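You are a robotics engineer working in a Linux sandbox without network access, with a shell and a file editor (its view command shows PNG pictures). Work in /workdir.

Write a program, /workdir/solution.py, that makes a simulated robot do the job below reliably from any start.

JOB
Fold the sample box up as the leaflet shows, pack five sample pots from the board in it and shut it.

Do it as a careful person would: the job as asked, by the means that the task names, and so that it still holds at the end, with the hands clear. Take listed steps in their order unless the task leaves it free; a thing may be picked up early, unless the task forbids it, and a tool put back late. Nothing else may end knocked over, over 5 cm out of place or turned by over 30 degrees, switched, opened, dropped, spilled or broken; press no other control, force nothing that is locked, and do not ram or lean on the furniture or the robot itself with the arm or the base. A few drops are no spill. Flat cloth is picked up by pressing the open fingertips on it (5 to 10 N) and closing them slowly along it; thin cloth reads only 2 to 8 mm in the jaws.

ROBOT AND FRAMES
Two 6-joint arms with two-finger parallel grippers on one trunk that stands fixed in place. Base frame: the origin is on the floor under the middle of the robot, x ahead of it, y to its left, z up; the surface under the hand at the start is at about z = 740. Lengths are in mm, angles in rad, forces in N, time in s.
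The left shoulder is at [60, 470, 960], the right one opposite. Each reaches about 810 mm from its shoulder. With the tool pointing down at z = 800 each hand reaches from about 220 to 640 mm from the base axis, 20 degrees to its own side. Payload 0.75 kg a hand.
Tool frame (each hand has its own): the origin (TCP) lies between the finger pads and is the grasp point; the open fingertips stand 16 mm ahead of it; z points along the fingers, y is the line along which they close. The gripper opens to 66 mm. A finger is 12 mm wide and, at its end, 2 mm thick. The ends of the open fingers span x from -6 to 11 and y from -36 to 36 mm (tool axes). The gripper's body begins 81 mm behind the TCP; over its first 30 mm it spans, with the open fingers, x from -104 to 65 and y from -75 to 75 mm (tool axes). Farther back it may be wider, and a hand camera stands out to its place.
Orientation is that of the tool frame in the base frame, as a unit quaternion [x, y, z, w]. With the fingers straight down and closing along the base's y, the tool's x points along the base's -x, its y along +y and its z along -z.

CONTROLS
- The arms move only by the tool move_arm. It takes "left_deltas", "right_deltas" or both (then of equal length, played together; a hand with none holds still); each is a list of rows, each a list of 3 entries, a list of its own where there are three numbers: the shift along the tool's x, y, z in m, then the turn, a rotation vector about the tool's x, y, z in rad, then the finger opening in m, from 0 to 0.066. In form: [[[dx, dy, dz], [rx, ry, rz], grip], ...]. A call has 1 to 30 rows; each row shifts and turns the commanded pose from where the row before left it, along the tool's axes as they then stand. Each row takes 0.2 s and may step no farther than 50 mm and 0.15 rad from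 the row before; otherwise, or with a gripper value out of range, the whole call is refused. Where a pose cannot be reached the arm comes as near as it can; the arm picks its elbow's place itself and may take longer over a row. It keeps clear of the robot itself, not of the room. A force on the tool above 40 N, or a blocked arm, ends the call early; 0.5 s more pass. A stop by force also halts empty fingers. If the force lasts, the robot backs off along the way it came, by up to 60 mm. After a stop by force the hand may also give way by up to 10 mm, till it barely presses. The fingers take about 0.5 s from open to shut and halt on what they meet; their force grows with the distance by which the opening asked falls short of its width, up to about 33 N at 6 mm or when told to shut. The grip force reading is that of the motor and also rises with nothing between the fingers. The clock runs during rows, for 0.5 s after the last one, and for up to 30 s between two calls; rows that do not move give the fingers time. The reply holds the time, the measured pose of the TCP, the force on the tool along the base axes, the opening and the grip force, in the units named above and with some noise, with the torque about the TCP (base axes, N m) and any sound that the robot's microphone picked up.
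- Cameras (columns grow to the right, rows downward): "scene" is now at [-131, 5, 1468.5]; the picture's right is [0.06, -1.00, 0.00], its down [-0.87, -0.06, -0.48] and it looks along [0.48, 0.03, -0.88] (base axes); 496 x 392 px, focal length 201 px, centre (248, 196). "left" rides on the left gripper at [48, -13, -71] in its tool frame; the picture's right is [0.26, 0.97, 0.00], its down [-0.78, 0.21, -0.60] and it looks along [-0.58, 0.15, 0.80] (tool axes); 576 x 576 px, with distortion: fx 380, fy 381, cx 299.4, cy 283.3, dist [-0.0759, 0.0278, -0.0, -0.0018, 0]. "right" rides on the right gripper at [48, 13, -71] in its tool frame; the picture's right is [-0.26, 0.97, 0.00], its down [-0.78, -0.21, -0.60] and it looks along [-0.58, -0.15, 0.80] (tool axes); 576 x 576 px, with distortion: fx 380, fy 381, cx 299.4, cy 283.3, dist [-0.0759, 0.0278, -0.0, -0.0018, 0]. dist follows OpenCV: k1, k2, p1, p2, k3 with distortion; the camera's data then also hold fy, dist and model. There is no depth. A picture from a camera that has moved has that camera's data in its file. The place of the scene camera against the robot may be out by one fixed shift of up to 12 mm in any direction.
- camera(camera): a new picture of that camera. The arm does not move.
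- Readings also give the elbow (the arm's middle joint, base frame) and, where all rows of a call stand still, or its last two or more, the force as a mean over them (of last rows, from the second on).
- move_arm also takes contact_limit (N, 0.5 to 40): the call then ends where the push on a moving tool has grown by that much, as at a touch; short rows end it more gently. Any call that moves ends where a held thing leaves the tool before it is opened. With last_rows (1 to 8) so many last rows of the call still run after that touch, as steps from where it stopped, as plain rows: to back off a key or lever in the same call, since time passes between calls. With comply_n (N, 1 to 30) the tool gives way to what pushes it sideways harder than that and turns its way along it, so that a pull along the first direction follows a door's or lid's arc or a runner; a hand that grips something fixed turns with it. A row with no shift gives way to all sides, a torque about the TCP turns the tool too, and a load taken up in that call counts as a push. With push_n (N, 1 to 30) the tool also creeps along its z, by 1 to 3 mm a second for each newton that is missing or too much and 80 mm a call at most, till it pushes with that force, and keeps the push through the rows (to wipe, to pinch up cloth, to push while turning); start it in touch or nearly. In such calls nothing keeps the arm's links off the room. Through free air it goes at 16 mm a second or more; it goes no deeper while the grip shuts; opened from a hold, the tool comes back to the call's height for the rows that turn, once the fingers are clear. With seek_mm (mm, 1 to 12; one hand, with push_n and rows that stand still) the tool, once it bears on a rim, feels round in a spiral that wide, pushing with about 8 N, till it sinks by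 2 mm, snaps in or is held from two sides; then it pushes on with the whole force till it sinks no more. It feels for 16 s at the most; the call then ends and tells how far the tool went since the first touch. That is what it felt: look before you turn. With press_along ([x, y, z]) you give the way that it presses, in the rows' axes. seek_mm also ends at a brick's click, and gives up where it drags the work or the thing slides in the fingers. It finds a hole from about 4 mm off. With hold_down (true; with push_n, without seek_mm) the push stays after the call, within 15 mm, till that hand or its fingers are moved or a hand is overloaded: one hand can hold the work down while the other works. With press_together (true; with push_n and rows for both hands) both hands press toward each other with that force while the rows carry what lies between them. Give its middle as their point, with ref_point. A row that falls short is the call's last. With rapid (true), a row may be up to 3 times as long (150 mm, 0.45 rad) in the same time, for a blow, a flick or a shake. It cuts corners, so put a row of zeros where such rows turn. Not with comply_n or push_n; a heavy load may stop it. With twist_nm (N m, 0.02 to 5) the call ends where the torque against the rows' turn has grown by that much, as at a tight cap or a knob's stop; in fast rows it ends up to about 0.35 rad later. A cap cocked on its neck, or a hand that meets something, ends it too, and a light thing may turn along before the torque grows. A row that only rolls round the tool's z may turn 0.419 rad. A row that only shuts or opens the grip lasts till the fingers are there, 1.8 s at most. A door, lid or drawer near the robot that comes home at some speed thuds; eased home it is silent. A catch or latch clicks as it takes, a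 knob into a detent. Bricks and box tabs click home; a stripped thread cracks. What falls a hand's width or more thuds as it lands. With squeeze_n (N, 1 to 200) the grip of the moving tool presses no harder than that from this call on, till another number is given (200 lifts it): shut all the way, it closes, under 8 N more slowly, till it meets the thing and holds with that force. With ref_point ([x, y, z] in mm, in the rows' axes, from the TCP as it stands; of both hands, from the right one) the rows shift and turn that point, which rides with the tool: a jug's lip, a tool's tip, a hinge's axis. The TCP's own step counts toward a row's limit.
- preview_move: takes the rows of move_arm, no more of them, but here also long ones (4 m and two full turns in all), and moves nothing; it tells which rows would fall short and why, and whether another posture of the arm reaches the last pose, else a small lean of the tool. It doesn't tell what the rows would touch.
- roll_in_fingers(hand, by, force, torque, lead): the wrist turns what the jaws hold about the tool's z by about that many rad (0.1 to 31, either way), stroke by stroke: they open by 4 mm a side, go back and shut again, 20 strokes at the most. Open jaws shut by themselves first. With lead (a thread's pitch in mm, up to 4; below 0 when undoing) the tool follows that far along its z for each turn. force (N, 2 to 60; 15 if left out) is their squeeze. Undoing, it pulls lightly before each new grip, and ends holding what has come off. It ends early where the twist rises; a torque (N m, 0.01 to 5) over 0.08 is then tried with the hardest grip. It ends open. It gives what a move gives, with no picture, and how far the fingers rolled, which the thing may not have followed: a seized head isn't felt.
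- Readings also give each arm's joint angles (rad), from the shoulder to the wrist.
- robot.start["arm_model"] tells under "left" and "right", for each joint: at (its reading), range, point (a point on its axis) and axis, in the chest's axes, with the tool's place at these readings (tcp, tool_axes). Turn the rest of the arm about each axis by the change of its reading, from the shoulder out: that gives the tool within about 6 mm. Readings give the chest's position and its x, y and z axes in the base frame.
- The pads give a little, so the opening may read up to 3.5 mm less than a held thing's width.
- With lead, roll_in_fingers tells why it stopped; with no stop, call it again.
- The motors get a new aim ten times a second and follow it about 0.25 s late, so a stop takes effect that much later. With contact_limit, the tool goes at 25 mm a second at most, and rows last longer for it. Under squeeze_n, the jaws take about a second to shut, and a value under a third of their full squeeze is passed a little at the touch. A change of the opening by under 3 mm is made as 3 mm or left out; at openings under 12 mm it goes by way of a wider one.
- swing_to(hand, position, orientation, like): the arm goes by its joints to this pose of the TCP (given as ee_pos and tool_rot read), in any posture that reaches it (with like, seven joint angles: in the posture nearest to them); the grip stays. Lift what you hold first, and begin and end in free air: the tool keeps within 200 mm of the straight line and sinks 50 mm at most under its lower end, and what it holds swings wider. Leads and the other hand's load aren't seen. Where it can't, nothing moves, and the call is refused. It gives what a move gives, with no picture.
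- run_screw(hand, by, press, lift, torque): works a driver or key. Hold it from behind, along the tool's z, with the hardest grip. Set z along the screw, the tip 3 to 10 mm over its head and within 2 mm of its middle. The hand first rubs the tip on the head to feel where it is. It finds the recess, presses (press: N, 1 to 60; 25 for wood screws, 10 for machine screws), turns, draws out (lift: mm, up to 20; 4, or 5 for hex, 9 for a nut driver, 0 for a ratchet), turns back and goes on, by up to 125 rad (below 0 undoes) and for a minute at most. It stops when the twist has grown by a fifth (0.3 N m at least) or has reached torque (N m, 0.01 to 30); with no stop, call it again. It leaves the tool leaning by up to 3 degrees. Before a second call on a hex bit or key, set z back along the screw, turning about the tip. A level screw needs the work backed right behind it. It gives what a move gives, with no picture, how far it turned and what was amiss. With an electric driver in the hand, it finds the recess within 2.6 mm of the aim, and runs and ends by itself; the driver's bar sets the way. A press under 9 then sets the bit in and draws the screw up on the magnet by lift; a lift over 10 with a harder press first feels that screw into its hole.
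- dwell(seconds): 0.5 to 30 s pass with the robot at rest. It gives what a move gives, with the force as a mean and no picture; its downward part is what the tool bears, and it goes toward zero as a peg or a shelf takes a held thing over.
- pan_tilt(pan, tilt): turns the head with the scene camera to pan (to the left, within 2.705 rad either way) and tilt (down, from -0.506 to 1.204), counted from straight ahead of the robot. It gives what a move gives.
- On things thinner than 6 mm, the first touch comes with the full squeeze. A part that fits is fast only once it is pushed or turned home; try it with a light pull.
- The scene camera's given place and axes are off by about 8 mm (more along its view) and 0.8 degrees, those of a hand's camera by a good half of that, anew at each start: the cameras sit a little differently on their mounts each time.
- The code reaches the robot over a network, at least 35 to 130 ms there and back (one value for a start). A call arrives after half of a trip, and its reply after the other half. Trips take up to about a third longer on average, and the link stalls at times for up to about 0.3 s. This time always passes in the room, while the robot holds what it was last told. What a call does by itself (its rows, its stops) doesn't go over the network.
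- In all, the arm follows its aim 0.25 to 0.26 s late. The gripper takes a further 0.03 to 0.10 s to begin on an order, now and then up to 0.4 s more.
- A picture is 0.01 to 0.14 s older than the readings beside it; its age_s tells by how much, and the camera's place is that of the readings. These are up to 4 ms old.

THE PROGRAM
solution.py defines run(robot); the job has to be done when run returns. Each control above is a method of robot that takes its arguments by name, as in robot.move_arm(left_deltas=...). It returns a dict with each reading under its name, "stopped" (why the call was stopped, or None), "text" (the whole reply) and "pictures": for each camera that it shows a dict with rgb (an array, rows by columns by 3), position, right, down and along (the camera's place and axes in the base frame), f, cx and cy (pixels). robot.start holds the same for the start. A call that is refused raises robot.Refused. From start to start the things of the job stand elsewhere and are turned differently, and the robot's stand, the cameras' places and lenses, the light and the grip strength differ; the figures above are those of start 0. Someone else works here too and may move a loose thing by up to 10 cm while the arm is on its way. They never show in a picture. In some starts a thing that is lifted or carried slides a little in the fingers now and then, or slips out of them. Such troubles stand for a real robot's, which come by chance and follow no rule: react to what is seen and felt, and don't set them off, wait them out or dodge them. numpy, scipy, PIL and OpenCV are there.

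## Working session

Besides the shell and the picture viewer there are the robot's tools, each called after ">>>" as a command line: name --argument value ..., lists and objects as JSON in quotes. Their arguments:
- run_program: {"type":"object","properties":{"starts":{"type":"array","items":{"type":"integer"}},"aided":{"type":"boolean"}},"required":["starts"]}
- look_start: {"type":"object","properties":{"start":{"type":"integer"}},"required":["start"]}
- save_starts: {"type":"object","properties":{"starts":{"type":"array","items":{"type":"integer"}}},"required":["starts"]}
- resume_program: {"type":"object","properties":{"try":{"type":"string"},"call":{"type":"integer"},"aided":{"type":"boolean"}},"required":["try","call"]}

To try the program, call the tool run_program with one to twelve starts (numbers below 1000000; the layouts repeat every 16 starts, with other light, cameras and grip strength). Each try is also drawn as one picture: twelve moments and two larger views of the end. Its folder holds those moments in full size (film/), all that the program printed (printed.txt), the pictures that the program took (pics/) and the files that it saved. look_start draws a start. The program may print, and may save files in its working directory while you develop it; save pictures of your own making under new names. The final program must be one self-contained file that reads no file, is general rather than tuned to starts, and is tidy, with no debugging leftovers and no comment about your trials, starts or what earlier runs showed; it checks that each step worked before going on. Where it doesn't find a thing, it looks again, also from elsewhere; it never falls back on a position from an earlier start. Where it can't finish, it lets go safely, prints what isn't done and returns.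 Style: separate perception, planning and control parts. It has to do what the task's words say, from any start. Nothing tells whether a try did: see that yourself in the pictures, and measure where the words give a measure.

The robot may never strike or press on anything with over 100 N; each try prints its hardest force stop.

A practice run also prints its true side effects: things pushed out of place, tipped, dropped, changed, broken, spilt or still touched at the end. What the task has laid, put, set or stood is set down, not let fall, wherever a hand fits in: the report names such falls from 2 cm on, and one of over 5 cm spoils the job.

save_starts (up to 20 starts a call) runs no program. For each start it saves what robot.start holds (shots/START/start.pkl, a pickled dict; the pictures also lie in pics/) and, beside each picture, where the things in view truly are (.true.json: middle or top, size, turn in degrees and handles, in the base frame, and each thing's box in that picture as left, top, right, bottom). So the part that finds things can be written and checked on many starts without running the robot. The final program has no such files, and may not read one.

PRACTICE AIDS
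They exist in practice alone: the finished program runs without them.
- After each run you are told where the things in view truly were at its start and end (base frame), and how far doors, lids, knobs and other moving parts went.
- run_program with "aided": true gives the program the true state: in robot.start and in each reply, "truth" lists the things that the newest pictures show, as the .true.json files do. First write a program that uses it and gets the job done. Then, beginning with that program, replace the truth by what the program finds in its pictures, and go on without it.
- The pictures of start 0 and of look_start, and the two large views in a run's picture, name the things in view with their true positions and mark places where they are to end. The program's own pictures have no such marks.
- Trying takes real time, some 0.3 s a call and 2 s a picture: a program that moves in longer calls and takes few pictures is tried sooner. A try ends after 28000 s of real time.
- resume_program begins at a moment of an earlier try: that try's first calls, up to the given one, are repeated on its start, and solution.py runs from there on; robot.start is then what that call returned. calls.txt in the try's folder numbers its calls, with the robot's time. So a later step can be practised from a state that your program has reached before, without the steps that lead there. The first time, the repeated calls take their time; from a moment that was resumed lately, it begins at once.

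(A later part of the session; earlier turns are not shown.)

```bash
cd /workdir; cat src/e_job.py | sed -n 340,670p
```

```text
        rig.move(hand, strokes['squeeze'])
        self.expect(hand, *DOUBLE_WALL, 'the inner wall has not come down')
        self.world = self.world.bent({'wall top': 80.0})
        for shears in range(1, 7):
            rig.move(hand, strokes['shear'])
            self.note('sheared', rig.gap(hand))
            rig.move(hand, strokes['regrip'])
            if shears > 2 and rig.clicks > clicks:
                break
        rig.move(hand, strokes['leave'])
        if rig.clicks == clicks:
            raise Trouble('the tabs have not clicked')

    def fold_back(self, plan, step):
        rig, hand = self.rig, plan.hand
        strokes = self.begin(plan)
        if 'lift' in strokes:
            levelled = self.level(plan, strokes)
            self.prise(plan, levelled, self.world.box.angles['lid flap'])
            self.note('prised')
            rig.move(hand, levelled['lift'])
            self.note('lifted')
        else:
            rig.move(hand, strokes['descend'])
        self.bend(hand, strokes)
        self.let_go(plan)

    def fold_rock(self, plan, step):
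        strokes = self.begin(plan)
        self.rig.move(plan.hand, strokes['descend'])
        self.note('entered')
        self.bend(plan.hand, strokes)

    def bend(self, hand, strokes):
        rig = self.rig
        rig.move(hand, strokes['hold'], squeeze_n=25)
        self.expect(hand, *ONE_CARD, 'the flap is not between the fingers')
        rig.move(hand, strokes['rise'])
        rig.wait(SETTING_TIME)
        self.expect(hand, *ONE_CARD, 'the flap has left the fingers')
        rig.move(hand, strokes['sink'])
        self.note('sunk')
        rig.move(hand, strokes['leave'])
        self.note('left')

    def fold_lid(self, plan, step):
        rig, back, front = self.rig, plan.hand, plan.partner.hand
        tucking = self.begin(plan.partner)
        self.reach(back, self.placed(plan)['descend'])
        self.confirm(back)
        sweeping = self.placed(plan)
        rig.move(front, tucking['descend'])
        rig.move(back, sweeping['descend'] + sweeping['sweep'])
        self.note('swept')
        rig.move(front, tucking['around'] + tucking['take'])
        tucked = any(self.tuck(plan, sweeping, tucking, farther) for farther in (0, 5, 8))
        if tucked:
            rig.wait(SETTING_TIME)
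            rig.move(front, tucking['leave'])
            rig.move(back, sweeping['hold'][::-1])
        rig.move(back, sweeping['leave'])
        rig.wait(SETTING_TIME)
        if not tucked:
            raise Trouble('the flap does not go in behind the front wall')

    def tuck(self, plan, sweeping, tucking, farther):
        """Pushes the flap in and the lid down; goes back, and says so, if the flap is felt to land on the wall.

        The hand behind keeps the lid down while the one in front comes out of the box."""
        rig, back, front = self.rig, plan.hand, plan.partner.hand
        rig.move(front, (tucking['push'] + tucking['tuck']).shifted(farther * self.world.box.frame.rot[:, 1]))
        self.note('tuck', rig.force(front) @ self.world.box.frame.rot)
        if rig.force(front)[2] < LID_BLOCKED:
            rig.move(back, sweeping['hold'])
            self.note('held', rig.force(back) @ self.world.box.frame.rot)
            rig.move(front, tucking['slip'] + tucking['press'])
            self.note('press', rig.force(front) @ self.world.box.frame.rot)
            if rig.force(front)[2] < 1.5 * LID_BLOCKED:
                return True
            rig.move(back, sweeping['hold'][::-1])
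        rig.move(front, tucking['slip'][-1] + tucking['take'][[-1] * 4])
        return False

    def slide(self, plan, places):
        """Takes hold of the box and moves it through these places."""
        rig, hand = self.rig, plan.hand
        strokes = self.begin(plan)
        home = self.world.box.frame.inverse()
        rig.move(hand, strokes['descend'])
        if plan.way.touching:
            rig.move(hand, strokes['hold'], squeeze_n=25)
            self.expect(hand, *ONE_CARD, 'the wall is not between the fingers')
            held = strokes['hold'][-1].shifted(2 * Z)
        else:
            rig.press(hand, strokes['hold'], 12)
            held = strokes['hold']
        path = [held.placed(on_table(place) @ home) for place in places[1:]]
        path = sum(path[1:], path[0])
        if not plan.way.touching:
            path = path.pushing(6 * unit(np.diff(path.tip, axis=0, prepend=held.tip)) - 12 * Z)
        self.world = self.world.at(places[len(places) // 2])
        rig.move(hand, path)
        self.world = self.world.at(places[-1])
        rig.move(hand, self.placed(plan)['leave'])

    def spot_pot(self, hand, foot):
        """Where the pot truly stands that is expected at this foot, or None."""
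        seen = find_pots(self.rig.picture(hand), foot[:2], (24, 24), foot[2] - TABLE_Z)
        return seen[0] if seen else None

    def lower(self, hand, pose, height, **options):
        """Comes straight down to a pose from this height, slowly at the end; tells whether the hand got there."""
        way = pose.shifted(height * Z).onward((10 - height) * Z, 18) + pose.shifted(10 * Z).onward(-10 * Z, 3.5)
        arrived = self.rig.follow(hand, way, **options)
        self.note('lowered', self.rig.locate(hand, pose) - pose.tip[-1], self.rig.force(hand)[2])
        return arrived and self.rig.locate(hand, pose)[2] < pose.tip[-1, 2] + HELD_UP

    def pick(self, plan):
        """Looks for the pot from above and again from close by, and takes it; gives the place where it stood."""
        rig, hand = self.rig, plan.hand
        self.park(OTHER[hand])
        self.reach(hand, plan.pick.shifted(plan.start + HOVER * Z))
        foot = self.spot_pot(hand, plan.start)
        if foot is None:
            raise NoPot('a pot is not where it was')
        self.note('pot', foot - plan.start)
        pick = plan.pick.shifted(foot)
        rig.move(hand, pick.shifted(HOVER * Z).onward((NEAR - HOVER) * Z, 20))
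        again = self.spot_pot(hand, foot)
        self.note('again', *([] if again is None else [again - foot]))
        if again is None or np.linalg.norm(again - foot) > MOVED / 2:
            raise Astray('a pot has moved')
        if not self.lower(hand, pick, NEAR):
            raise Trouble('the fingers have come down on something')
        self.world = self.world.without(plan.start)
        rig.move(hand, pick.shut()[[0] * 5], squeeze_n=15)
        self.expect(hand, *POT_HELD, 'the pot is not between the fingers')
        return foot

    def release(self, hand, pose):
        self.rig.move(hand, pose[[0] * 3] + pose.onward(HOVER * Z, 20))

    def put_back(self, hand, home):
        self.rig.wait(1)
        if self.rig.gap(hand) > POT_HELD[0]:
            self.reach(hand, home.shut().shifted(HOVER * Z), laden=True)
            self.lower(hand, home.shut().shifted(-2 * Z), HOVER, carrying=True)
            self.release(hand, home)

    def carry(self, plan):
        """A pot that cannot be taken to its goal is put back."""
        rig, hand, box, held = self.rig, plan.hand, self.world.box, plan.place.shut()
        home, goal = plan.pick.shifted(self.pick(plan)), plan.goal
        try:
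            rig.move(hand, home.shut().onward(HOVER * Z, 16), carrying=True)
            self.reach(hand, held.shifted(goal + HOVER * Z), laden=True)
            if self.world.in_box(goal):
                self.confirm(hand, [pot_solid(goal + HOVER * Z, 4)])
                goal = self.world.box.frame.out(box.frame.into(goal))
            self.expect(hand, *POT_HELD, 'the pot has slipped')
            if not self.lower(hand, held.shifted(goal - 2 * Z), HOVER, carrying=True):
                rig.move(hand, held.shifted(goal + HOVER * Z))
                raise Trouble('the pot has come down on something')
        except Trouble:
            self.put_back(hand, home)
            raise
        self.release(hand, plan.place.shifted(goal))
        foot = self.spot_pot(hand, goal)
        if foot is None:
            raise Trouble('the pot does not stand where it was put')
        self.note('stands', foot - goal)
        if self.world.in_box(foot):
            self.world.packed.append(self.world.box.frame.into(foot)[:2])
        else:
            self.world.pots.append(foot)


# ======================================================================================================================
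# The job: order, checks and second tries
# ======================================================================================================================

MOST_TROUBLES = 25


class Job(Hands):
    def __init__(self, robot):
        super().__init__(robot)
        self.done, self.spent, self.snags, self.troubles = set(), [], [], 0

    def work(self):
        self.survey()
        self.fold(FOLDING, PACKING + CLOSING)
        self.pack()
        self.fold(CLOSING)

    def left_undone(self):
        return [step.name for step in sum(FOLDING + PACKING + CLOSING, []) if step.name not in self.done]

    def agenda(self, groups):
        left = [[step for step in group if step.name not in self.done] for group in groups]
        return [group for group in left if group]

    def fold(self, groups, later=()):
        """Works through groups of steps; those of one group may come in any order.

        A lid that seems shut after some trouble is pressed home once more."""
        while self.agenda(groups):
            plan = step = None
            try:
                self.done -= {needed.name for due in self.agenda(groups)[0] for needed in due.needs
                              if not needed.holds(self.world.box)}
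                plan, step = self.next_step(self.agenda([*groups, *later]))
                before = self.world.box
                self.mark_before(plan, step)
                getattr(self, 'fold_' + step.method(before))(plan, step)
                self.check(step)
            except Trouble as trouble:
                if plan is None or isinstance(trouble, Astray):
                    self.recover(trouble)
                    continue
                self.spent.append(plan.way)
                self.recover(trouble, step.doubts(), step.guesses())
                if not step.holds(self.world.box) or (step.kind == 'lid' and not step.holds(before)):
                    continue
            self.done.add(step.name)
            self.mark(step.name)

    def check(self, step):
        """Sees that the panels have stayed where the step has taken them. A lid that is shut hides the pots."""
        before, self.world = self.world.box, self.world.bent(step.result)
        view, seen = self.look(guesses=({},) if step.kind == 'lid' else step.guesses())
        if step.kind == 'back':
            self.world = self.world.bent({'back wall': seen.angles['back wall']})
        if step.kind == 'lid':
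            seen = seen.bent({'lid': 0.0} if len(self.pots_in_box(view)) > 1
                             else find_angles([(view, seen)], (), {'lid': 112}))
        self.note('seen', *[seen.angles[name] for name in step.panels])
        if not step.holds(seen) or apart(seen, before) > 2 * MOVED:
            raise Trouble(f'the {step.name} may not have stayed')

    def pack(self):
        """Packs the pots, where the lid is to be shut if the box can be taken there, and counts them."""
        false_pots, placed = [], False
        while 'pots' not in self.done:
            plan = None
            try:
                self.take_stock(false_pots)
                if len(self.world.packed) >= POT_COUNT:
                    self.done.add('pots')
                elif not placed:
                    placed = True
                    self.move_box(PACKING + CLOSING)
                self.mark('before pots')
                while len(self.world.packed) < POT_COUNT:
                    plan = plan_packing(self.world)
                    if plan is None:
                        false_pots, placed = [], False
                        raise Trouble('no pot is in sight and in reach')
                    self.carry(plan)
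            except Trouble as trouble:
                if isinstance(trouble, NoPot):
                    false_pots = false_pots[-1:] + [plan.start]
                self.recover(trouble)
        self.mark('pots')

    def recover(self, trouble, in_doubt=(), guesses=({},)):
        """Takes the hands away and finds the box anew; gives up when there has been too much trouble."""
        while True:
            self.note('TROUBLE', str(trouble))
            self.troubles += 1
            if self.troubles > MOST_TROUBLES:
                raise trouble
            try:
                for hand in HANDS:
                    self.withdraw(hand)
                before = self.world.box
                self.look(in_doubt, guesses)
                self.false_alarm = isinstance(trouble, Astray) and apart(before, self.world.box) < MOVED / 2
                self.note('found', *[self.world.box.angles[name] for name in [*in_doubt, *guesses[0]]])
                return
            except Trouble as more:
                trouble = more

    def fresh_plan(self, ways):
        """A way that has failed is taken again only if no other will do."""
        fresh = [way for way in ways if way not in self.spent]
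        return choose(fresh or ways, self.world, AMPLE - 5) or choose(ways, self.world)

    def next_step(self, agenda):
        """A plan for one of the steps that are due, after moving the box if that makes room for it."""
        for least in (GOOD_ROOM, -np.inf):
            plans = [(self.fresh_plan(step.ways(self.world.box)), step) for step in agenda[0]]
            plans = [(plan, step) for plan, step in plans if plan and plan.merit >= least]
            if plans:
                return max(plans, key=lambda entry: entry[0].merit)
            self.move_box(agenda)
        raise Trouble(f'the {agenda[0][0].name} cannot be reached')

    def move_box(self, agenda):
        self.watch_board()
        path = plan_station(self.world, agenda, self.snags)
        self.note('station', *([] if path is None else [path[-1]]))
        while path is not None and len(path) > 1:
            plan, part = plan_slide(self.world, path, self.spent)
            if not plan:
                return
            self.spent.append(plan.way)
            self.slide(plan, part)
            self.spent.pop()
            self.look()
            if apart(self.world.box, self.world.box.at(part[-1])) > 3 * MOVED:
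                self.snags.append(part[np.argmin(place_gaps(part, self.world.box.place)):][:4][-1])
                raise Trouble('the box has not followed the hand')
            path = path[len(part) - 1:]

    def stand_clear(self):
        for move, hand in itertools.product((self.withdraw, self.park), HANDS) if self.world else ():
            with contextlib.suppress(Trouble):
                move(hand)


def run(robot):
    job = Job(robot)
    try:
        job.work()
    except Trouble as trouble:
        print(f'Giving up: {trouble}. Not done: {", ".join(job.left_undone())}.')
    finally:
        job.stand_clear()
```

View /workdir/runs/135_start148/film.png

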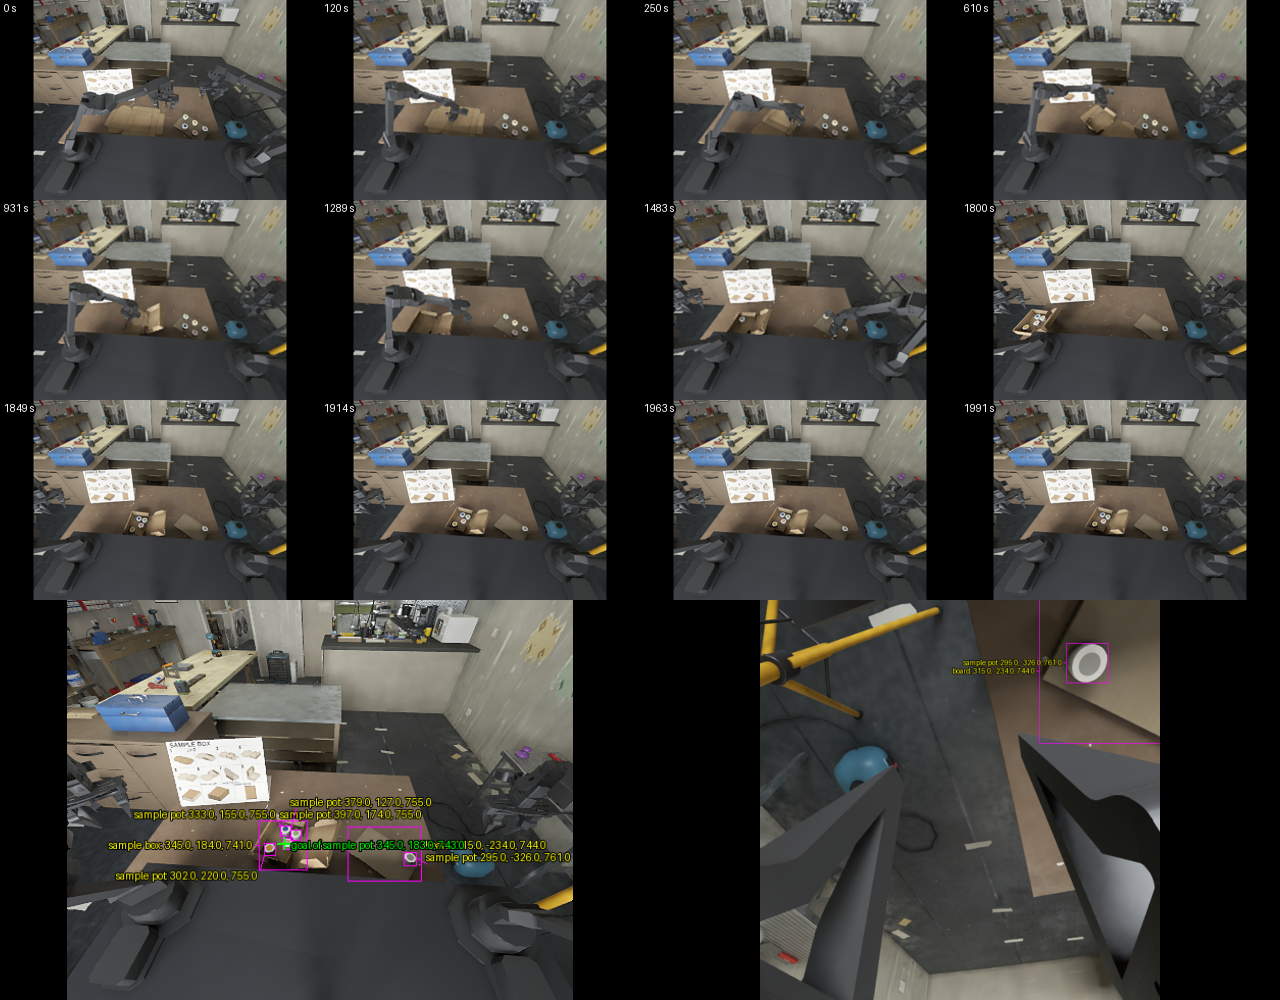

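```bash
cd /workdir; grep -v "   fit" runs/135_start148/out.txt | cut -c1-200 | sed -n 145,167p; sed -n 488,505p runs/135_start148/calls.txt | cut -c1-260; sed -n 1,3p runs/135_start148/log.txt | cut -c1-300; cat src/d_control.py
```

```text
== before base down call 450 t 1164 391,250,153 
   entered | 391,250,153 
   the flap is no 1.8 | 389,247,153 LF:65
   the flap has l 1.8 | 392,246,153 B:0 BW:38 LF:66
   sunk | 392,246,153 
   left | 392,246,153 
   seen 67.9 | 392,246,153 
== base down call 470 t 1212 392,246,153 
   stock 5 0 | 392,246,153 
   station [337.1 188.4 168.3] | 392,246,153 
   the wall is no 2.1 | 391,246,153 
== before pots call 489 t 1248 331,189,168 
  carry left [ 319. -172.  749.] [394. 208. 743.] -4 lean 34.0
   pot [-3.3 -2.3  0. ] | 331,189,168 
   again [-0.4 -0.1  0. ] | 331,189,168 
   lowered [ 0.8  2.2 -3.9] 1.9 | 331,189,168 
   the pot is not 39.0 | 331,189,168 
   lowered [-0.1 -0.9  0.3] 1.8 | 278,469,179 BW:36
   TROUBLE the box is not where it was | 278,469,179 
   TROUBLE the box is not to be seen as it should be | 278,469,179 
   found | 278,469,179 
   stock 5 0 | 278,469,179 
== before pots' call 558 t 1408 278,469,179 
488 1247.7 s dwell
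489 1247.7 s camera
490 1264.5 s move_arm
491 1271.0 s move_arm
492 1274.6 s move_arm
493 1275.4 s swing_to
494 1276.4 s dwell
495 1276.5 s camera
496 1277.7 s move_arm
497 1278.8 s dwell
498 1278.8 s camera
499 1280.2 s move_arm
500 1283.4 s move_arm
501 1284.9 s move_arm
502 1289.3 s move_arm
503 1290.1 s swing_to
504 1291.2 s dwell
505 1291.2 s camera
1 swing_to  0
2 move_arm l [ 213.9  598.6 1039.6] F[2. 2. 1.] g66.0 24
3 swing_to  0


# ======================================================================================================================
# Control
# ======================================================================================================================

SAG = np.array([0.0, 2.1, 2.0, 6.0, 3.0, 0.0]) / 1000
FRICTION = np.array([0.3, 5.6, 4.5, 2.3, 3.3, 2.5]) / 1000
FRICTION_PER_LOAD = np.array([0.0, 1.0, 1.0, 5.0, 3.0, 0.0]) / 1000
ROW_SHIFT, ROW_TURN, ROW_JOINT, ROWS_PER_CALL, MOST_PAUSES, MOST_ERROR = 42.0, 0.14, 0.17, 30, 8, 9.0


@dataclass
class Servo:
    """What is known of one arm: the joint angles ordered and aimed at, and the way that each joint last went."""
    ordered: np.ndarray
    aim: np.ndarray
    grip: float
    drift: np.ndarray = field(default_factory=lambda: np.zeros(6))


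class Rig:
    """Moves the soft arms to true poses, allowing for their calibration, sag, friction and load."""

    def __init__(self, robot):
        self.robot, self.reading, self.clicks = robot, robot.start, 0
        self.calibration = first_calibrations(robot.start)
        self.servo = {hand: Servo(self.read_joints(hand), self.read_joints(hand), self.gap(hand)) for hand in HANDS}

    def forget_calibration(self):
        self.calibration = first_calibrations(self.robot.start)

    def read_joints(self, hand):
        return read_joints(self.reading, hand)

    def joints(self, hand):
        return self.read_joints(hand) + self.calibration[hand].joints

    def gap(self, hand):
        return read_gap(self.reading, hand)

    def balls(self, hand):
        return Arm(hand, self.joints(hand)).balls(self.gap(hand))[None]

    def force(self, hand):
        return np.array(self.reading[hand + '_ft_force'], float)

    def pose(self, hand, side=0):
        """Where the hand truly is, as a stroke of one pose."""
        arm, gap = Arm(hand, self.joints(hand)), self.gap(hand)
        tip = arm.tcp + self.calibration[hand].shift + arm.rot @ fingertip(arm.rot, side, gap)
        return Stroke.of_tip(tip, arm.rot, gap, side, self.servo[hand].grip)

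    def locate(self, hand, stroke):
        """Where the point of the hand truly is that the stroke's last pose has as its tip."""
        now = self.pose(hand)
        return now.tcp[0] + now.rot[0] @ stroke.rot[-1].T @ (stroke.tip[-1] - stroke.tcp[-1])

    def within_reach(self, hand, stroke):
        return joint_room(solve_arm(hand, stroke.tcp - self.calibration[hand].shift, stroke.rot)) > -15

    def follow(self, hand, stroke, **options):
        """Plays a stroke; tells whether it ran to its end."""
        calibration = self.calibration[hand]
        if not self.within_reach(hand, stroke).all():
            raise Trouble(f'a pose is beyond the reach of the {hand} arm')
        joints = solve_arm(hand, stroke.tcp - calibration.shift, stroke.rot)
        load = Arm(hand, joints).torques(stroke.tip - calibration.shift, stroke.force)
        return self.follow_joints(hand, joints, stroke.grip, load, **options)

    def follow_joints(self, hand, joints, grips, load=0.0, carrying=False, **options):
        """Unless a thing is being carried, it is no reason to stop that the fingers lose touch."""
        servo, other = self.servo[hand], self.servo[OTHER[hand]]
        orders, grips = self.orders_for(hand, joints, load), np.broadcast_to(grips, len(joints))
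        done, pauses = 0, 0
        while done < len(orders):
            rows, served, kept = [], [], other.ordered
            for number in range(done, len(orders)):
                more = self.rows_between(hand, servo.ordered, orders[number], grips[number])
                if len(rows) + len(more) > ROWS_PER_CALL and rows:
                    break
                rows, served = rows + more, served + [number] * len(more)
                servo.ordered, servo.grip = orders[number], float(grips[number])
            done = served[-1] + 1
            if not self.call('move_arm', **{hand + '_deltas': rows}, **options):
                row, pauses = re.search(r'row (\d+).*left the tool', self.reading['stopped']), pauses + 1
                if carrying or not row or pauses > MOST_PAUSES:
                    return False
                self.restore(OTHER[hand], kept)
                done = min(served[int(row[1]) - 1] + 1, len(orders) - 1)
        return True

    def orders_for(self, hand, joints, load):
        servo, aims = self.servo[hand], joints - self.calibration[hand].joints
        weights = Arm(hand, joints).weight_torques()
        orders = aims + load / JOINT_STIFFNESS - SAG * weights
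        for aim, order, weight in zip(aims, orders, weights):
            servo.drift, servo.aim = np.clip(servo.drift + (aim - servo.aim) / 0.004, -1, 1), aim
            order += servo.drift * (FRICTION + FRICTION_PER_LOAD * np.abs(weight))
        return np.clip(orders, JOINT_RANGE[:, 0] + 0.002, JOINT_RANGE[:, 1] - 0.002)

    def restore(self, hand, order):
        """Gives a hand back the order that a stop has taken from it."""
        servo = self.servo[hand]
        rows, servo.ordered = self.rows_between(hand, servo.ordered, order, servo.grip), order
        self.call('move_arm', **{hand + '_deltas': rows})

    @staticmethod
    def rows_between(hand, start, end, grip):
        for count in itertools.count(max(1, int(np.ceil(np.abs(end - start).max() / ROW_JOINT)))):
            arm = Arm(hand, np.linspace(start, end, count + 1))
            back = np.swapaxes(arm.rot[:-1], 1, 2)
            shifts, turns = rotate(back, np.diff(arm.tcp, axis=0)), to_rotvec(back @ arm.rot[1:])
            if np.linalg.norm(shifts, axis=1).max() <= ROW_SHIFT and np.linalg.norm(turns, axis=1).max() <= ROW_TURN:
                return [[list(shift / 1000), list(by), float(grip) / 1000] for shift, by in zip(shifts, turns)]

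    def call(self, control, **arguments):
        try:
            self.reading = getattr(self.robot, control)(**arguments)
        except self.robot.Refused as refusal:
            for hand in HANDS:
                self.lose_step(hand)
            raise Trouble(f'{control} was refused: {refusal}') from None
        self.clicks += str(self.reading.get('heard')).count('click')
        if self.reading['stopped']:
            for hand in HANDS:
                self.lose_step(hand)
        return not self.reading['stopped']

    def lose_step(self, hand):
        """After a stop the robot holds the arm where it is, without pushing; its aim is no longer known exactly."""
        self.servo[hand].ordered = self.read_joints(hand) - SAG * Arm(hand, self.joints(hand)).weight_torques()

    def regain_step(self, hand):
        """In free air, sets the robot's aim to the one on record, which rows can only change by steps."""
        arm = Arm(hand, self.servo[hand].ordered)
        with contextlib.suppress(Trouble):
            self.call('swing_to', hand=hand, position=arm.tcp.tolist(), like=list(self.reading[hand + '_joint angles']),
                      orientation=Rotation.from_matrix(arm.rot).as_quat().tolist())

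    def move(self, hand, stroke, **options):
        if not self.follow(hand, stroke, **options):
            raise Trouble(f'the {hand} hand was stopped: {self.reading["stopped"]}')

    def wait(self, seconds):
        self.call('dwell', seconds=seconds)

    def touch(self, hand, stroke):
        """Follows a stroke that ends on a level surface, and sets the hand's height by it; tells the error found."""
        calibration = self.calibration[hand]
        self.move(hand, stroke)
        error = self.locate(hand, stroke)[2] - stroke.tip[-1, 2]
        if abs(error) > MOST_ERROR:
            raise Trouble(f'the {hand} hand has not come down where it should')
        calibration.shift, self.servo[hand].aim = calibration.shift - Z * error, self.read_joints(hand)
        return error

    def press(self, hand, pose, newtons):
        """Feels for the level surface that the pose names, from just above it, and presses a fingertip on it."""
        calibration, shift = self.calibration[hand], self.calibration[hand].shift
        try:
            error = self.touch(hand, pose[[0] * 3].shifted(vectors(0, 0, [6, 3, 1])) + pose.pushing(-3 * Z))
            error += self.touch(hand, pose[[0, 0]].pushing(-newtons * Z))
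            if abs(error) > MOST_ERROR or self.force(hand)[2] < newtons / 4:
                raise Trouble(f'the {hand} hand does not press where it should')
        except Trouble:
            calibration.shift = shift
            raise

    def picture(self, camera):
        self.wait(0.5)
        reply = self.robot.camera(camera=camera)
        return View(camera, reply['pictures'][camera], self.reading, self.calibration)
```

```bash
cd /workdir; cat dev/h.py; cat dev/full.py; sed -n 180,520p src/a_base.py
```

```text
# ---- development harness ----
import pickle,glob,io,time,os,traceback
np.set_printoptions(precision=1,suppress=True,linewidth=220)
G=globals()
import builtins,sys
OUT=[]
def print(*a,**k):
    OUT.append(' '.join(map(str,a)))
    if LOUD: builtins.print(*a,**k)
LOUD=False
def fail():
    t=traceback.format_exc(limit=-3);OUT.append(t);builtins.print(' | '.join(l.strip() for l in t.split('\n') if l.strip().startswith(('File','<','T','V','I','K','A','N')))[-400:])
class Pk(pickle.Pickler):
    def persistent_id(s,o):
        if isinstance(o,type) and G.get(o.__name__) is o and o.__module__==Trouble.__module__: return o.__name__
        if isinstance(o,Spy): return 'ROBOT'
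class Up(pickle.Unpickler):
    robot=None
    def persistent_load(s,n): return s.robot if n=='ROBOT' else G[n]
def dumps(o): f=io.BytesIO();Pk(f).dump(o);return f.getvalue()
def loads(b,robot=None): u=Up(io.BytesIO(b));u.robot=robot;return u.load()
def ab(k): return ''.join(w[0] for w in k.split()).upper() if k!='lid' else 'LID'
class Spy:
    def __init__(s,robot):
        s.r,s.Refused,s.start,s.truth,s.n=robot,robot.Refused,robot.start,{},0;s.log=[];s.take(robot.start)
    def take(s,r):
        pots=[t for t in r.get('truth') or [] if t['name']=='sample pot' and 'centre' in t]
        if pots: s.truth['pots']=pots
        for t in r.get('truth') or []: s.truth[t['name'].replace('sample box ','')]=t
        s.time=r.get('time',getattr(s,'time',0));s.last=r
    def __getattr__(s,k):
        f=getattr(s.r,k)
        def g(**kw):
            r=f(**kw);s.n+=1;s.take(r)
            s.log.append(f"{s.n} {k} "+' '.join(f"{h[0]} {np.round(r[h+'_ee_pos'],1)} F{np.round(r[h+'_ft_force'])} g{r[h+'_finger_gap']}" for h in HANDS if h+'_deltas' in kw)+f" {len(kw.get('left_deltas',kw.get('right_deltas',[])))}")
            if r.get('stopped') and 'left the tool' not in r['stopped']: print('\n'.join('      '+l for l in s.log[-3:]))
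            if r.get('stopped'): print('   STOP',s.n,k,r['stopped'][:90])
            snd=[l for l in r.get('text','').split('\n') if re.search('click|sound|hear|thud|crack|microph',l)]
            if snd: print('   SOUND',s.n,snd,[k for k in r if re.search('sound|hear|mic',k)])
            if 'short' in r.get('text',''): print('   SHORT',s.n,[l for l in r['text'].split('\n') if 'short' in l][0][:160])
            return r
        return g
    def box(s):
        t=s.truth['sample box'];A={n:s.truth.get(n,{}).get('now',0.) for n in PANELS};tip=np.degrees(np.arcsin(np.clip((t['centre'][2]-741.5)/74,0,1)));tip*=tip>2.5 and A['back wall']>10
        A['base']=tip;A['back wall']-=tip;back=74*(1-cosd(tip));return Box(t['centre'][0]+back*sind(t['yaw']),t['centre'][1]-back*cosd(t['yaw']),t['yaw'],A)
LAST={}
def show(b,z=None):
    ch={k:a for k,a in b.angles.items() if abs(a-LAST.get(k,0))>1.5};LAST.update(ch)
    return f"{b.x:.0f},{b.y:.0f},{b.yaw:.0f} "+(f'^{z-741:.0f} ' if z and z>743 else '')+' '.join(f'{ab(k)}:{a:.0f}' for k,a in ch.items())
class Dev(Job):
    snags=[];cheat=False;quiet=False;film=();false_alarm=False
    def __init__(s,robot,prev=None):
        s.spy=Spy(robot);s.marks={};s.looks=[];s.stage=None;s.extra={}
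        if not robot.start.get('time',1)>0: Job.__init__(s,s.spy)
        else:
            for f in sorted(glob.glob('/workdir/runs/*/marks.pkl'))[::-1]:
                s.marks=pickle.load(open(f,'rb'))
                if any(abs(v[0]-robot.start['time'])<.35 for v in s.marks.values()): print(f);break
            else: raise Trouble('no mark')
            s.stage=min(list(s.marks)[::-1],key=lambda k:abs(s.marks[k][0]-robot.start['time']));t,s.spy.n,b=s.marks[s.stage]
            print('resume',s.stage,t,robot.start['time']);st,T=loads(b,s.spy);s.__dict__.update(st);s.world.box.angles={'base':0.,**s.world.box.angles};s.spy.truth={**T,**s.spy.truth}
            s.marks={k:v for k,v in s.marks.items() if v[0]<=t}
    def state(s): return {k:v for k,v in s.__dict__.items() if k not in('spy','marks','looks','stage')}
    def mark(s,name):
        while name in s.marks: name+="'"
        r=s.rig.reading;s.rig.reading={k:v for k,v in r.items() if k!='pictures'}
        s.marks[name]=(s.spy.time,s.spy.n,dumps((s.state(),s.spy.truth)));s.rig.reading=r
        print(f'== {name} call {s.spy.n} t {s.spy.time:.0f}',show(s.spy.box()) if 'sample box' in s.spy.truth else '')
    def do(s,name,f,*a):
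        if name in s.marks: return
        f(*a);s.mark(name)
    def note(s,tag,*v):
        if not s.quiet: print('  ',tag,*[x if isinstance(x,str) else np.round(x,1) for x in v],'|',show(s.spy.box()) if 'sample box' in s.spy.truth else '')
    def tip(s,tag,hand,side=0):
        F=s.spy.box().frame;p=s.rig.pose(hand,side);s.note(f'{tag} {hand[0]}',F.into(p.tip[0]),s.rig.force(hand)@F.rot,s.rig.gap(hand))
    def trace(s,tag,hand,stroke,parts=1,**kw):
        for rows in np.array_split(np.arange(len(stroke)),parts):
            part=stroke[rows];s.rig.move(hand,part,**kw);F=s.world.box.frame
            s.note(tag,F.into(part.tip[-1]).round(),'err',(s.rig.locate(hand,part)-part.tip[-1])@F.rot,'F',(s.rig.force(hand)@F.rot).round(),s.rig.gap(hand))
            if s.film: s.spy.camera(camera=hand);print('      ',' '.join(f'{ab(k)} {s.spy.box().frame.into(s.spy.truth[k]["centre"]).round()}' for k in s.film))
    def sight(s,view,box,reach=0,sweep=0,in_doubt=(),held=()):
        aided='sample box' in s.spy.truth
        if view is not getattr(Dev,'lastview',None): Dev.lastview=view;s.looks.append(dumps(dict(n=s.spy.n,world=s.world,reach=reach,in_doubt=in_doubt,truth=s.spy.box() if aided else None,views=[packview(view)])))
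        b,share=Job.sight(s,view,box,reach,sweep,in_doubt,held)
        if aided:
            t=s.spy.box();d=b.place-t.place;d[2]=wrap(d[2])
            print('   fit',s.spy.n,view.camera[0],reach,f'{share:.2f}',d,' '.join(f'{ab(k)}:{a-t.angles[k]:+.0f}' for k,a in b.angles.items() if abs(a-t.angles[k])>6))
        else: print('   fit',s.spy.n,view.camera[0],reach,f'{share:.2f}',b.place)
        return b,share
    def mark_before(s,plan,step):
        print('  plan',step.name,plan.hand,round(plan.merit),plan.way.cost);s.mark('before '+step.name)
    def carry(s,plan):
        print('  carry',plan.hand,plan.start.round(),plan.goal.round(),round(plan.merit),'lean',np.degrees(np.arccos(-plan.pick.rot[0,2,2])).round())
        Job.carry(s,plan);s.mark('pot')
    def work(s):
        if s.world is None: s.survey();s.mark('survey')
        s.fold(FOLDING,PACKING+CLOSING)
        if 'pots' not in s.done: s.pack()
        s.fold(CLOSING)
    def save(s):
        open('out.txt','w').write('\n'.join(OUT)+'\n');open('log.txt','w').write('\n'.join(s.spy.log));pickle.dump(s.marks,open('marks.pkl','wb'));pickle.dump(s.looks,open('looks.pkl','wb'))
def packview(v):
    d=dict(v.__dict__);d['tones']=cv2.imencode('.jpg',np.clip(np.exp(v.tones)-10,0,255).round().astype(np.uint8),[1,97,cv2.IMWRITE_JPEG_SAMPLING_FACTOR,cv2.IMWRITE_JPEG_SAMPLING_FACTOR_444])[1];d['blind']=np.packbits(v.blind);return d
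def unpackview(d):
    v=View.__new__(View);v.__dict__.update(d);v.tones=np.log(cv2.imdecode(d['tones'],1).astype(np.float32)+10);v.blind=np.unpackbits(d['blind'])[:v.tones[...,0].size].reshape(v.tones.shape[:2])>0;return v
MOST_TROUBLES=12
def run(robot):
    j=Dev(robot);t=time.time()
    try: j.work();j.stand_clear()
    except Exception: fail()
    finally:
        builtins.print(len(j.done),'done',j.troubles,'troubles',j.left_undone()[:1],f'{time.time()-t:.0f}s');j.save()
    def torques(self, point, force):
        """Joint torques in N m that go with a force at a point of the hand."""
        levers = np.cross(self.axes, point[..., None, :] - self.pivots)
        return (levers * np.asarray(force, float)[..., None, :]).sum(-1) / 1000

    def weight_torques(self):
        fore = self.wrist - self.elbow
        masses = [(0.8, self.shoulder + 0.75 * (self.elbow - self.shoulder), 1), (0.35, self.elbow + 0.35 * fore, 2),
                  (0.42, self.elbow + 0.83 * fore, 3), (0.12, self.wrist + 46 * self.rot[..., 2], 4),
                  (0.75, self.wrist + self.rot @ np.array([-10.0, 0.0, 110.0]), 5)]
        return sum(self.torques(place, -9.81 * mass * Z) * (np.arange(6) <= last) for mass, place, last in masses)

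    def balls(self, gap):
        """Centres of the balls that cover fingers, hand and forearm, in the order of BALL_RADII."""
        hand = hand_balls(gap) @ np.swapaxes(self.rot, -1, -2) + self.tcp[..., None, :]
        fore = self.wrist[..., None, :] + FOREARM_BALLS[:, None] * (self.elbow - self.wrist)[..., None, :]
        return np.concatenate([hand, fore], axis=-2)


def solve_arm(hand, tcp, rot):
    """Joint angles for tool poses, elbow up and wrist bent down. Beyond its length the arm is stretched out."""
    x, y, z = np.moveaxis(tcp - rot[..., 2] * WRIST_TO_TCP - SHOULDER[hand], -1, 0)
    upper, offset = np.linalg.norm(UPPER_ARM), np.arctan2(UPPER_ARM[0], UPPER_ARM[2])
    cosine = np.clip((x * x + y * y + z * z - upper ** 2 - FOREARM ** 2) / (2 * upper * FOREARM), -1, 1)
    bend = np.arccos(cosine)
    waist = np.arctan2(y, x)
    shoulder = np.arctan2(np.hypot(x, y), z) - np.arctan2(FOREARM * np.sin(bend), upper + FOREARM * cosine) - offset
    wrist = np.swapaxes(spin(2, waist) @ spin(1, shoulder + bend + offset), -1, -2) @ rot
    return np.stack([waist, shoulder, bend + offset, np.arctan2(wrist[..., 1, 2], wrist[..., 0, 2]),
                     np.arccos(np.clip(wrist[..., 2, 2], -1, 1)), np.arctan2(wrist[..., 2, 1], -wrist[..., 2, 0])], -1)


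def cover_hand():
    """Balls (x, y, z, radius) in the tool frame, for shut fingers, and the finger that each one rides on."""
    finger = [(x, y, z, r) for xs, y, z, r in [((1, 7), 1.7, 13, 2.6), ((-1, 9), 4, 4, 4), ((-3, 10), 6, -6, 6),
                                               ((-5, 12), 9, -18, 8), ((-10, 3, 16), 13, -33, 10),
                                               ((-16, 2, 19), 16, -48, 12), ((-10, 10), 17, -64, 12)] for x in xs]
    body = [(x, y, -85, 13) for x in (-9, 9) for y in (-64, -43, -21, 0, 21, 43, 64)]
    body += [(x, y, z, 20) for x in (-19, -2) for y in (-13, 13) for z in (-110, -135)]
    body += [(x, y, z, 17) for x, z in ((-97, -113), (-76, -121), (-50, -118)) for y in (-9, 9)]
    body += [(x, y, -84, 14) for x in (32, 52) for y in (-13, 13)]
    body += [(-3, 0, z, 40) for z in (-165, -195)]
    balls = [(x, side * y, z, r) for side in (-1, 1) for x, y, z, r in finger] + body
    return np.array(balls, float), np.repeat([-1.0, 1.0, 0.0], [len(finger), len(finger), len(body)])


HAND_BALLS, BALL_SIDES = cover_hand()
FOREARM_BALLS = np.linspace(0.15, 0.9, 6)
BALL_RADII = np.r_[HAND_BALLS[:, 3], np.full(len(FOREARM_BALLS), 36.0)]
ON_FINGER = np.r_[BALL_SIDES != 0, np.zeros(len(FOREARM_BALLS), bool)]


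def hand_balls(gap):
    return HAND_BALLS[:, :3] + np.multiply.outer(np.asarray(gap, float) / 2, BALL_SIDES)[..., None] * Y


def hand_rot(heading=0.0, tilt=0.0, lean=0.0, flip=1):
    """Fingers down, closing along the heading; the wrist tilts toward the heading and leans to the left of it.

    The finger at flip * y of the tool is the one that lies ahead."""
    upright = np.array([[0.0, flip, 0.0], [flip, 0.0, 0.0], [0.0, 0.0, -1.0]])
    return turn(2, heading) @ turn(1, tilt) @ turn(0, -np.asarray(lean, float)) @ upright


def fingertip(rot, side=0, gap=0.0):
    """In the tool frame, the lowest point of one finger's end (side +-1) or the point between the two (side 0)."""
    return vectors(4 - 5 * np.clip(10 * rot[..., 2, 0], -1, 1), np.multiply(side, gap) / 2, TIP_AHEAD)


@dataclass
class Stroke:
    """Poses of a hand in a row, with the finger gap, the opening to ask for, and the force to exert at the tip."""
    tcp: np.ndarray
    rot: np.ndarray
    tip: np.ndarray
    gap: np.ndarray
    grip: np.ndarray
    force: np.ndarray

    @staticmethod
    def of_tip(points, rot, gap=0.0, side=0, grip=None, force=(0, 0, 0)):
        points, rot = np.atleast_2d(np.asarray(points, float)), np.asarray(rot, float).reshape(-1, 3, 3)
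        count = max(len(points), len(rot), np.size(gap), np.size(grip), len(np.atleast_2d(force)))
        rot, gap = np.broadcast_to(rot, (count, 3, 3)), np.broadcast_to(np.asarray(gap, float), count)
        points = np.broadcast_to(points, (count, 3))
        grip = np.clip(np.broadcast_to(gap if grip is None else grip, count), 0, FULL_GAP)
        return Stroke(points - rotate(rot, fingertip(rot, side, gap)), rot, points, gap, grip,
                      np.broadcast_to(np.asarray(force, float), (count, 3)))

    @staticmethod
    def of_pads(points, rot, gap=0.0):
        """Poses with the middle of the finger pads at these points."""
        return Stroke.of_tip(points + rotate(rot, fingertip(rot) - PADS), rot, gap)

    def __len__(self):
        return len(self.tcp)

    def __add__(self, other):
        return Stroke(*(np.concatenate(pair) for pair in zip(vars(self).values(), vars(other).values())))

    def __getitem__(self, rows):
        rows = [rows] if np.isscalar(rows) else rows
        return Stroke(*(part[rows] for part in vars(self).values()))

    def placed(self, frame):
        return Stroke(frame.out(self.tcp), frame.rot @ self.rot, frame.out(self.tip), self.gap, self.grip,
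                      self.force @ frame.rot.T)

    def shifted(self, by):
        return replace(self, tcp=self.tcp + by, tip=self.tip + by)

    def turned(self, rot):
        """The same way of the tip, with the hand turned about it."""
        return replace(self, tcp=self.tip + (self.tcp - self.tip) @ rot.T, rot=rot @ self.rot)

    def onward(self, by, step):
        """A straight move on from the last pose."""
        shifts = ramp(np.zeros(3), by, step)
        return self[[-1] * len(shifts)].shifted(shifts)

    def pushing(self, force):
        return replace(self, force=np.broadcast_to(np.asarray(force, float), self.force.shape))

    def widened(self, by):
        """The same way of one fingertip, with the other finger so much farther from it."""
        across = self.rot[..., 1]
        side = np.sign(((self.tip - self.tcp) * across).sum(-1, keepdims=True))
        return replace(self, tcp=self.tcp - side * across * by / 2, gap=self.gap + by,
                       grip=np.clip(self.grip + by, 0, FULL_GAP))

    def shut(self):
        return replace(self, grip=np.zeros(len(self)))

    def opened(self, gap):
        return replace(self, gap=np.full(len(self), float(gap)), grip=np.full(len(self), float(gap)))


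# ======================================================================================================================
# Models: the box and the things around it
# ======================================================================================================================

CARD = 3.0
POT_RADIUS, POT_HEIGHT, POT_LID, POT_COUNT = 21.0, 25.0, 9.0, 5
BOARD_HALF = (80.0, 120.0, 4.5)
LEAFLET_SHEET = np.array([(-210, -96.5, 0), (210, -96.5, 0), (210, 40, 265), (-210, 40, 265)])
TAB_SPAN, TAB_LENGTH, SLOT_SPAN, SLOT_ROW = (39, 72), 2.8, (38, 74), (-69.5, -65.5)


@dataclass
class Panel:
    """A panel of the flat blank: its outline, the middle of its crease, and the heading from it to its parent."""
    parent: str
    crease: tuple
    heading: float
    outline: list

    def __post_init__(self):
        self.outline = np.array(self.outline, float)
        self.frame = Frame.flat(*self.crease, self.heading)
        self.length = -self.frame.into(vectors(*self.outline.T, 0))[:, 0].min()

    def mirrored(self):
        return Panel(self.parent.replace('right', 'left'), (-self.crease[0], self.crease[1]), 180 - self.heading,
                     self.outline[::-1] * (-1, 1))

    def folded(self, angle):
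        """The move that takes the flat panel to this angle against its parent."""
        hinge = self.frame.origin + Z * CARD / 2
        rot = self.frame.rot @ turn(1, angle) @ self.frame.rot.T
        return Frame(hinge - rot @ hinge, rot)


def cut_blank():
    def both(half):
        return half + [(-x, y) for x, y in half[::-1]]

    panels = {
        'base': Panel('', (0, 0), 0, both([(101.5, -74), (101.5, 74)])),
        'right side': Panel('base', (101.5, 0), 180, [(101.5, -70.7), (150.8, -70.7), (150.8, 70.8), (101.5, 70.8)]),
        'right front ear': Panel('right side', (126, -70.7), 90,
                                 [(104.2, -70.7), (104.2, -129.8), (139, -129.8), (148.7, -110), (148.7, -70.7)]),
        'right back ear': Panel('right side', (126, 70.8), -90,
                                [(103.5, 70.8), (148.5, 70.8), (148.5, 108.5), (138.5, 128.6), (103.5, 128.6)]),
        'front wall': Panel('base', (0, -74), 90, both([(102.4, -123.4), (102.4, -74)])),
        'wall top': Panel('front wall', (0, -123.4), 90, both([(98.3, -130.1), (98.5, -123.4)])),
        'inner wall': Panel('wall top', (0, -130.1), 90, both([(96.7, -175.6), (98.3, -130.1)])),
        'back wall': Panel('base', (0, 74), -90, both([(101.3, 74), (101.3, 123.2)])),
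        'lid': Panel('back wall', (0, 123.2), -90, both([(96.8, 123.2), (96.8, 261.2)])),
        'right lid wing': Panel('lid', (96.8, 207), 180, [(96.8, 129), (106.5, 133), (115.8, 140.7), (125.7, 153.5),
                                                          (136.4, 174.6), (136.4, 239), (96.8, 253.8)]),
        'lid flap': Panel('lid', (0, 261.5), -90, both([(90.8, 261.5), (79.3, 300)])),
    }
    panels.update({name.replace('right', 'left'): p.mirrored() for name, p in panels.items() if 'right' in name})
    return panels


PANELS = cut_blank()


def lineage(name):
    """A panel and those that it hangs on."""
    return [name] + lineage(PANELS[name].parent) if name else []


@dataclass
class Box:
    """Each panel has an angle against its parent, but base and back wall have theirs against the table.

    The box can rock on the crease between these two: it rests either on its base or on its lid."""
    x: float
    y: float
    yaw: float
    angles: dict = field(default_factory=lambda: dict.fromkeys(PANELS, 0.0))

    @property
    def frame(self):
        return on_table(self.place)

    @property
    def place(self):
        return np.array([self.x, self.y, self.yaw])

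    @property
    def rocked(self):
        return self.angles['base'] > 10

    def at(self, place):
        return Box(*map(float, place), dict(self.angles))

    def bent(self, angles):
        return Box(self.x, self.y, self.yaw, {**self.angles, **angles})

    def panel_frames(self):
        """For each panel, the frame that takes its points in the flat blank to where they now are."""
        frames = {'base': self.frame @ PANELS['back wall'].folded(-self.angles['base'])}
        for name, angle in list(self.angles.items())[1:]:
            parent = self.frame if name == 'back wall' else frames[PANELS[name].parent]
            frames[name] = parent @ PANELS[name].folded(angle)
        return frames

    def solids(self):
        result = {}
        for name, frame in self.panel_frames().items():
            low, high = PANELS[name].outline.min(0), PANELS[name].outline.max(0)
            result[name] = Solid(frame @ Frame.flat(*(low + high) / 2, 0, CARD / 2), (*(high - low) / 2, CARD / 2))
        return result

    def raised_solids(self):
        return {name: solid for name, solid in self.solids().items() if solid.frame.origin[2] > TABLE_Z + 1.5 * CARD}

    def rim(self, step, hung_on=('base',)):
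        """Points along the outlines of these panels and of all that hang on them."""
        rims = [np.empty((0, 3))]
        for name, frame in self.panel_frames().items():
            if set(lineage(name)) & set(hung_on):
                corners = np.r_[PANELS[name].outline, PANELS[name].outline[:1]]
                rims.append(frame.out(polyline(vectors(*corners.T, CARD / 2), step)[1:]))
        return np.concatenate(rims)


def swept(box, stages):
    """Points of the panels that move while the box passes through these stages."""
    rim = box.rim(25)
    moved = [box.bent(stage).rim(25) for stage in stages]
    return np.concatenate([points[np.linalg.norm(points - rim, axis=1) > CARD] for points in moved])


def apart(box, other):
    """How far the corners of two bases lie from each other, at the most."""
    corners = vectors(*PANELS['base'].outline.T, 0)
    return np.linalg.norm(box.frame.out(corners) - other.frame.out(corners), axis=1).max()


def on_table(place):
    return Frame.flat(*place, TABLE_Z)


def board_solid(place):
    return Solid(on_table(place) @ Frame.flat(0, 0, 0, BOARD_HALF[2]), BOARD_HALF)


def leaflet_solids(place):
    """The leaning sheet and the plate that it stands on."""
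    if place is None:
        return []
    (half, foot, _), (_, top, height) = LEAFLET_SHEET[1:3]
    sheet = Frame(np.array([0, (foot + top) / 2, height / 2]), turn(0, np.degrees(np.arctan2(height, top - foot))))
    return [Solid(on_table(place) @ sheet, (half, np.hypot(height, top - foot) / 2, 2)),
            Solid(on_table(place) @ Frame.flat(0, 0, 0, 10), (half, -foot, 10))]


def pot_solid(foot, margin=0.0):
    radius, half = POT_RADIUS + margin, POT_HEIGHT / 2
    return Solid(Frame.flat(foot[0], foot[1], 0, foot[2] + half), (radius, radius, half + margin), radius)


@dataclass
class World:
    """All that is known of the table: places of box, board and leaflet, feet of loose pots, spots of packed ones."""
    box: Box
    board: np.ndarray
    leaflet: np.ndarray
    pots: list
    packed: list = field(default_factory=list)

    def things(self):
        return [board_solid(self.board), *leaflet_solids(self.leaflet), *map(pot_solid, self.pots)]

    def fixtures(self):
        return [PLINTH, COLUMN, *self.things()]

    def screens(self):
        """The things that may hide a part of the box."""
        return self.things() + self.contents()

    def contents(self):
        return [pot_solid(self.box.frame.out([x, y, CARD])) for x, y in self.packed]

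    def foot(self, x, y):
        """The point on which a pot would stand here: in the box, on the board or on the table."""
        point = np.array([x, y, TABLE_Z])
        if self.in_box(point):
            return point + CARD * Z
        return point + 2 * BOARD_HALF[2] * Z if board_solid(self.board).distance(point + Z) < 0 else point

    def in_box(self, point):
        return bool((np.abs(self.box.frame.into(point)[:2]) < PANELS['base'].outline.max(0)).all())

    def may_stand(self, x, y):
        """Whether a pot outside the box can be here."""
        point, solids = self.foot(x, y) + POT_HEIGHT * Z, [PLINTH, *leaflet_solids(self.leaflet)]
        return not self.in_box(point) and all(solid.distance(point) > 0 for solid in solids)

    def without(self, pot):
        return replace(self, pots=[other for other in self.pots if np.linalg.norm(other - pot) > POT_RADIUS])

    def bent(self, angles):
        return replace(self, box=self.box.bent(angles))

    def at(self, place):
        return replace(self, box=self.box.at(place))
```

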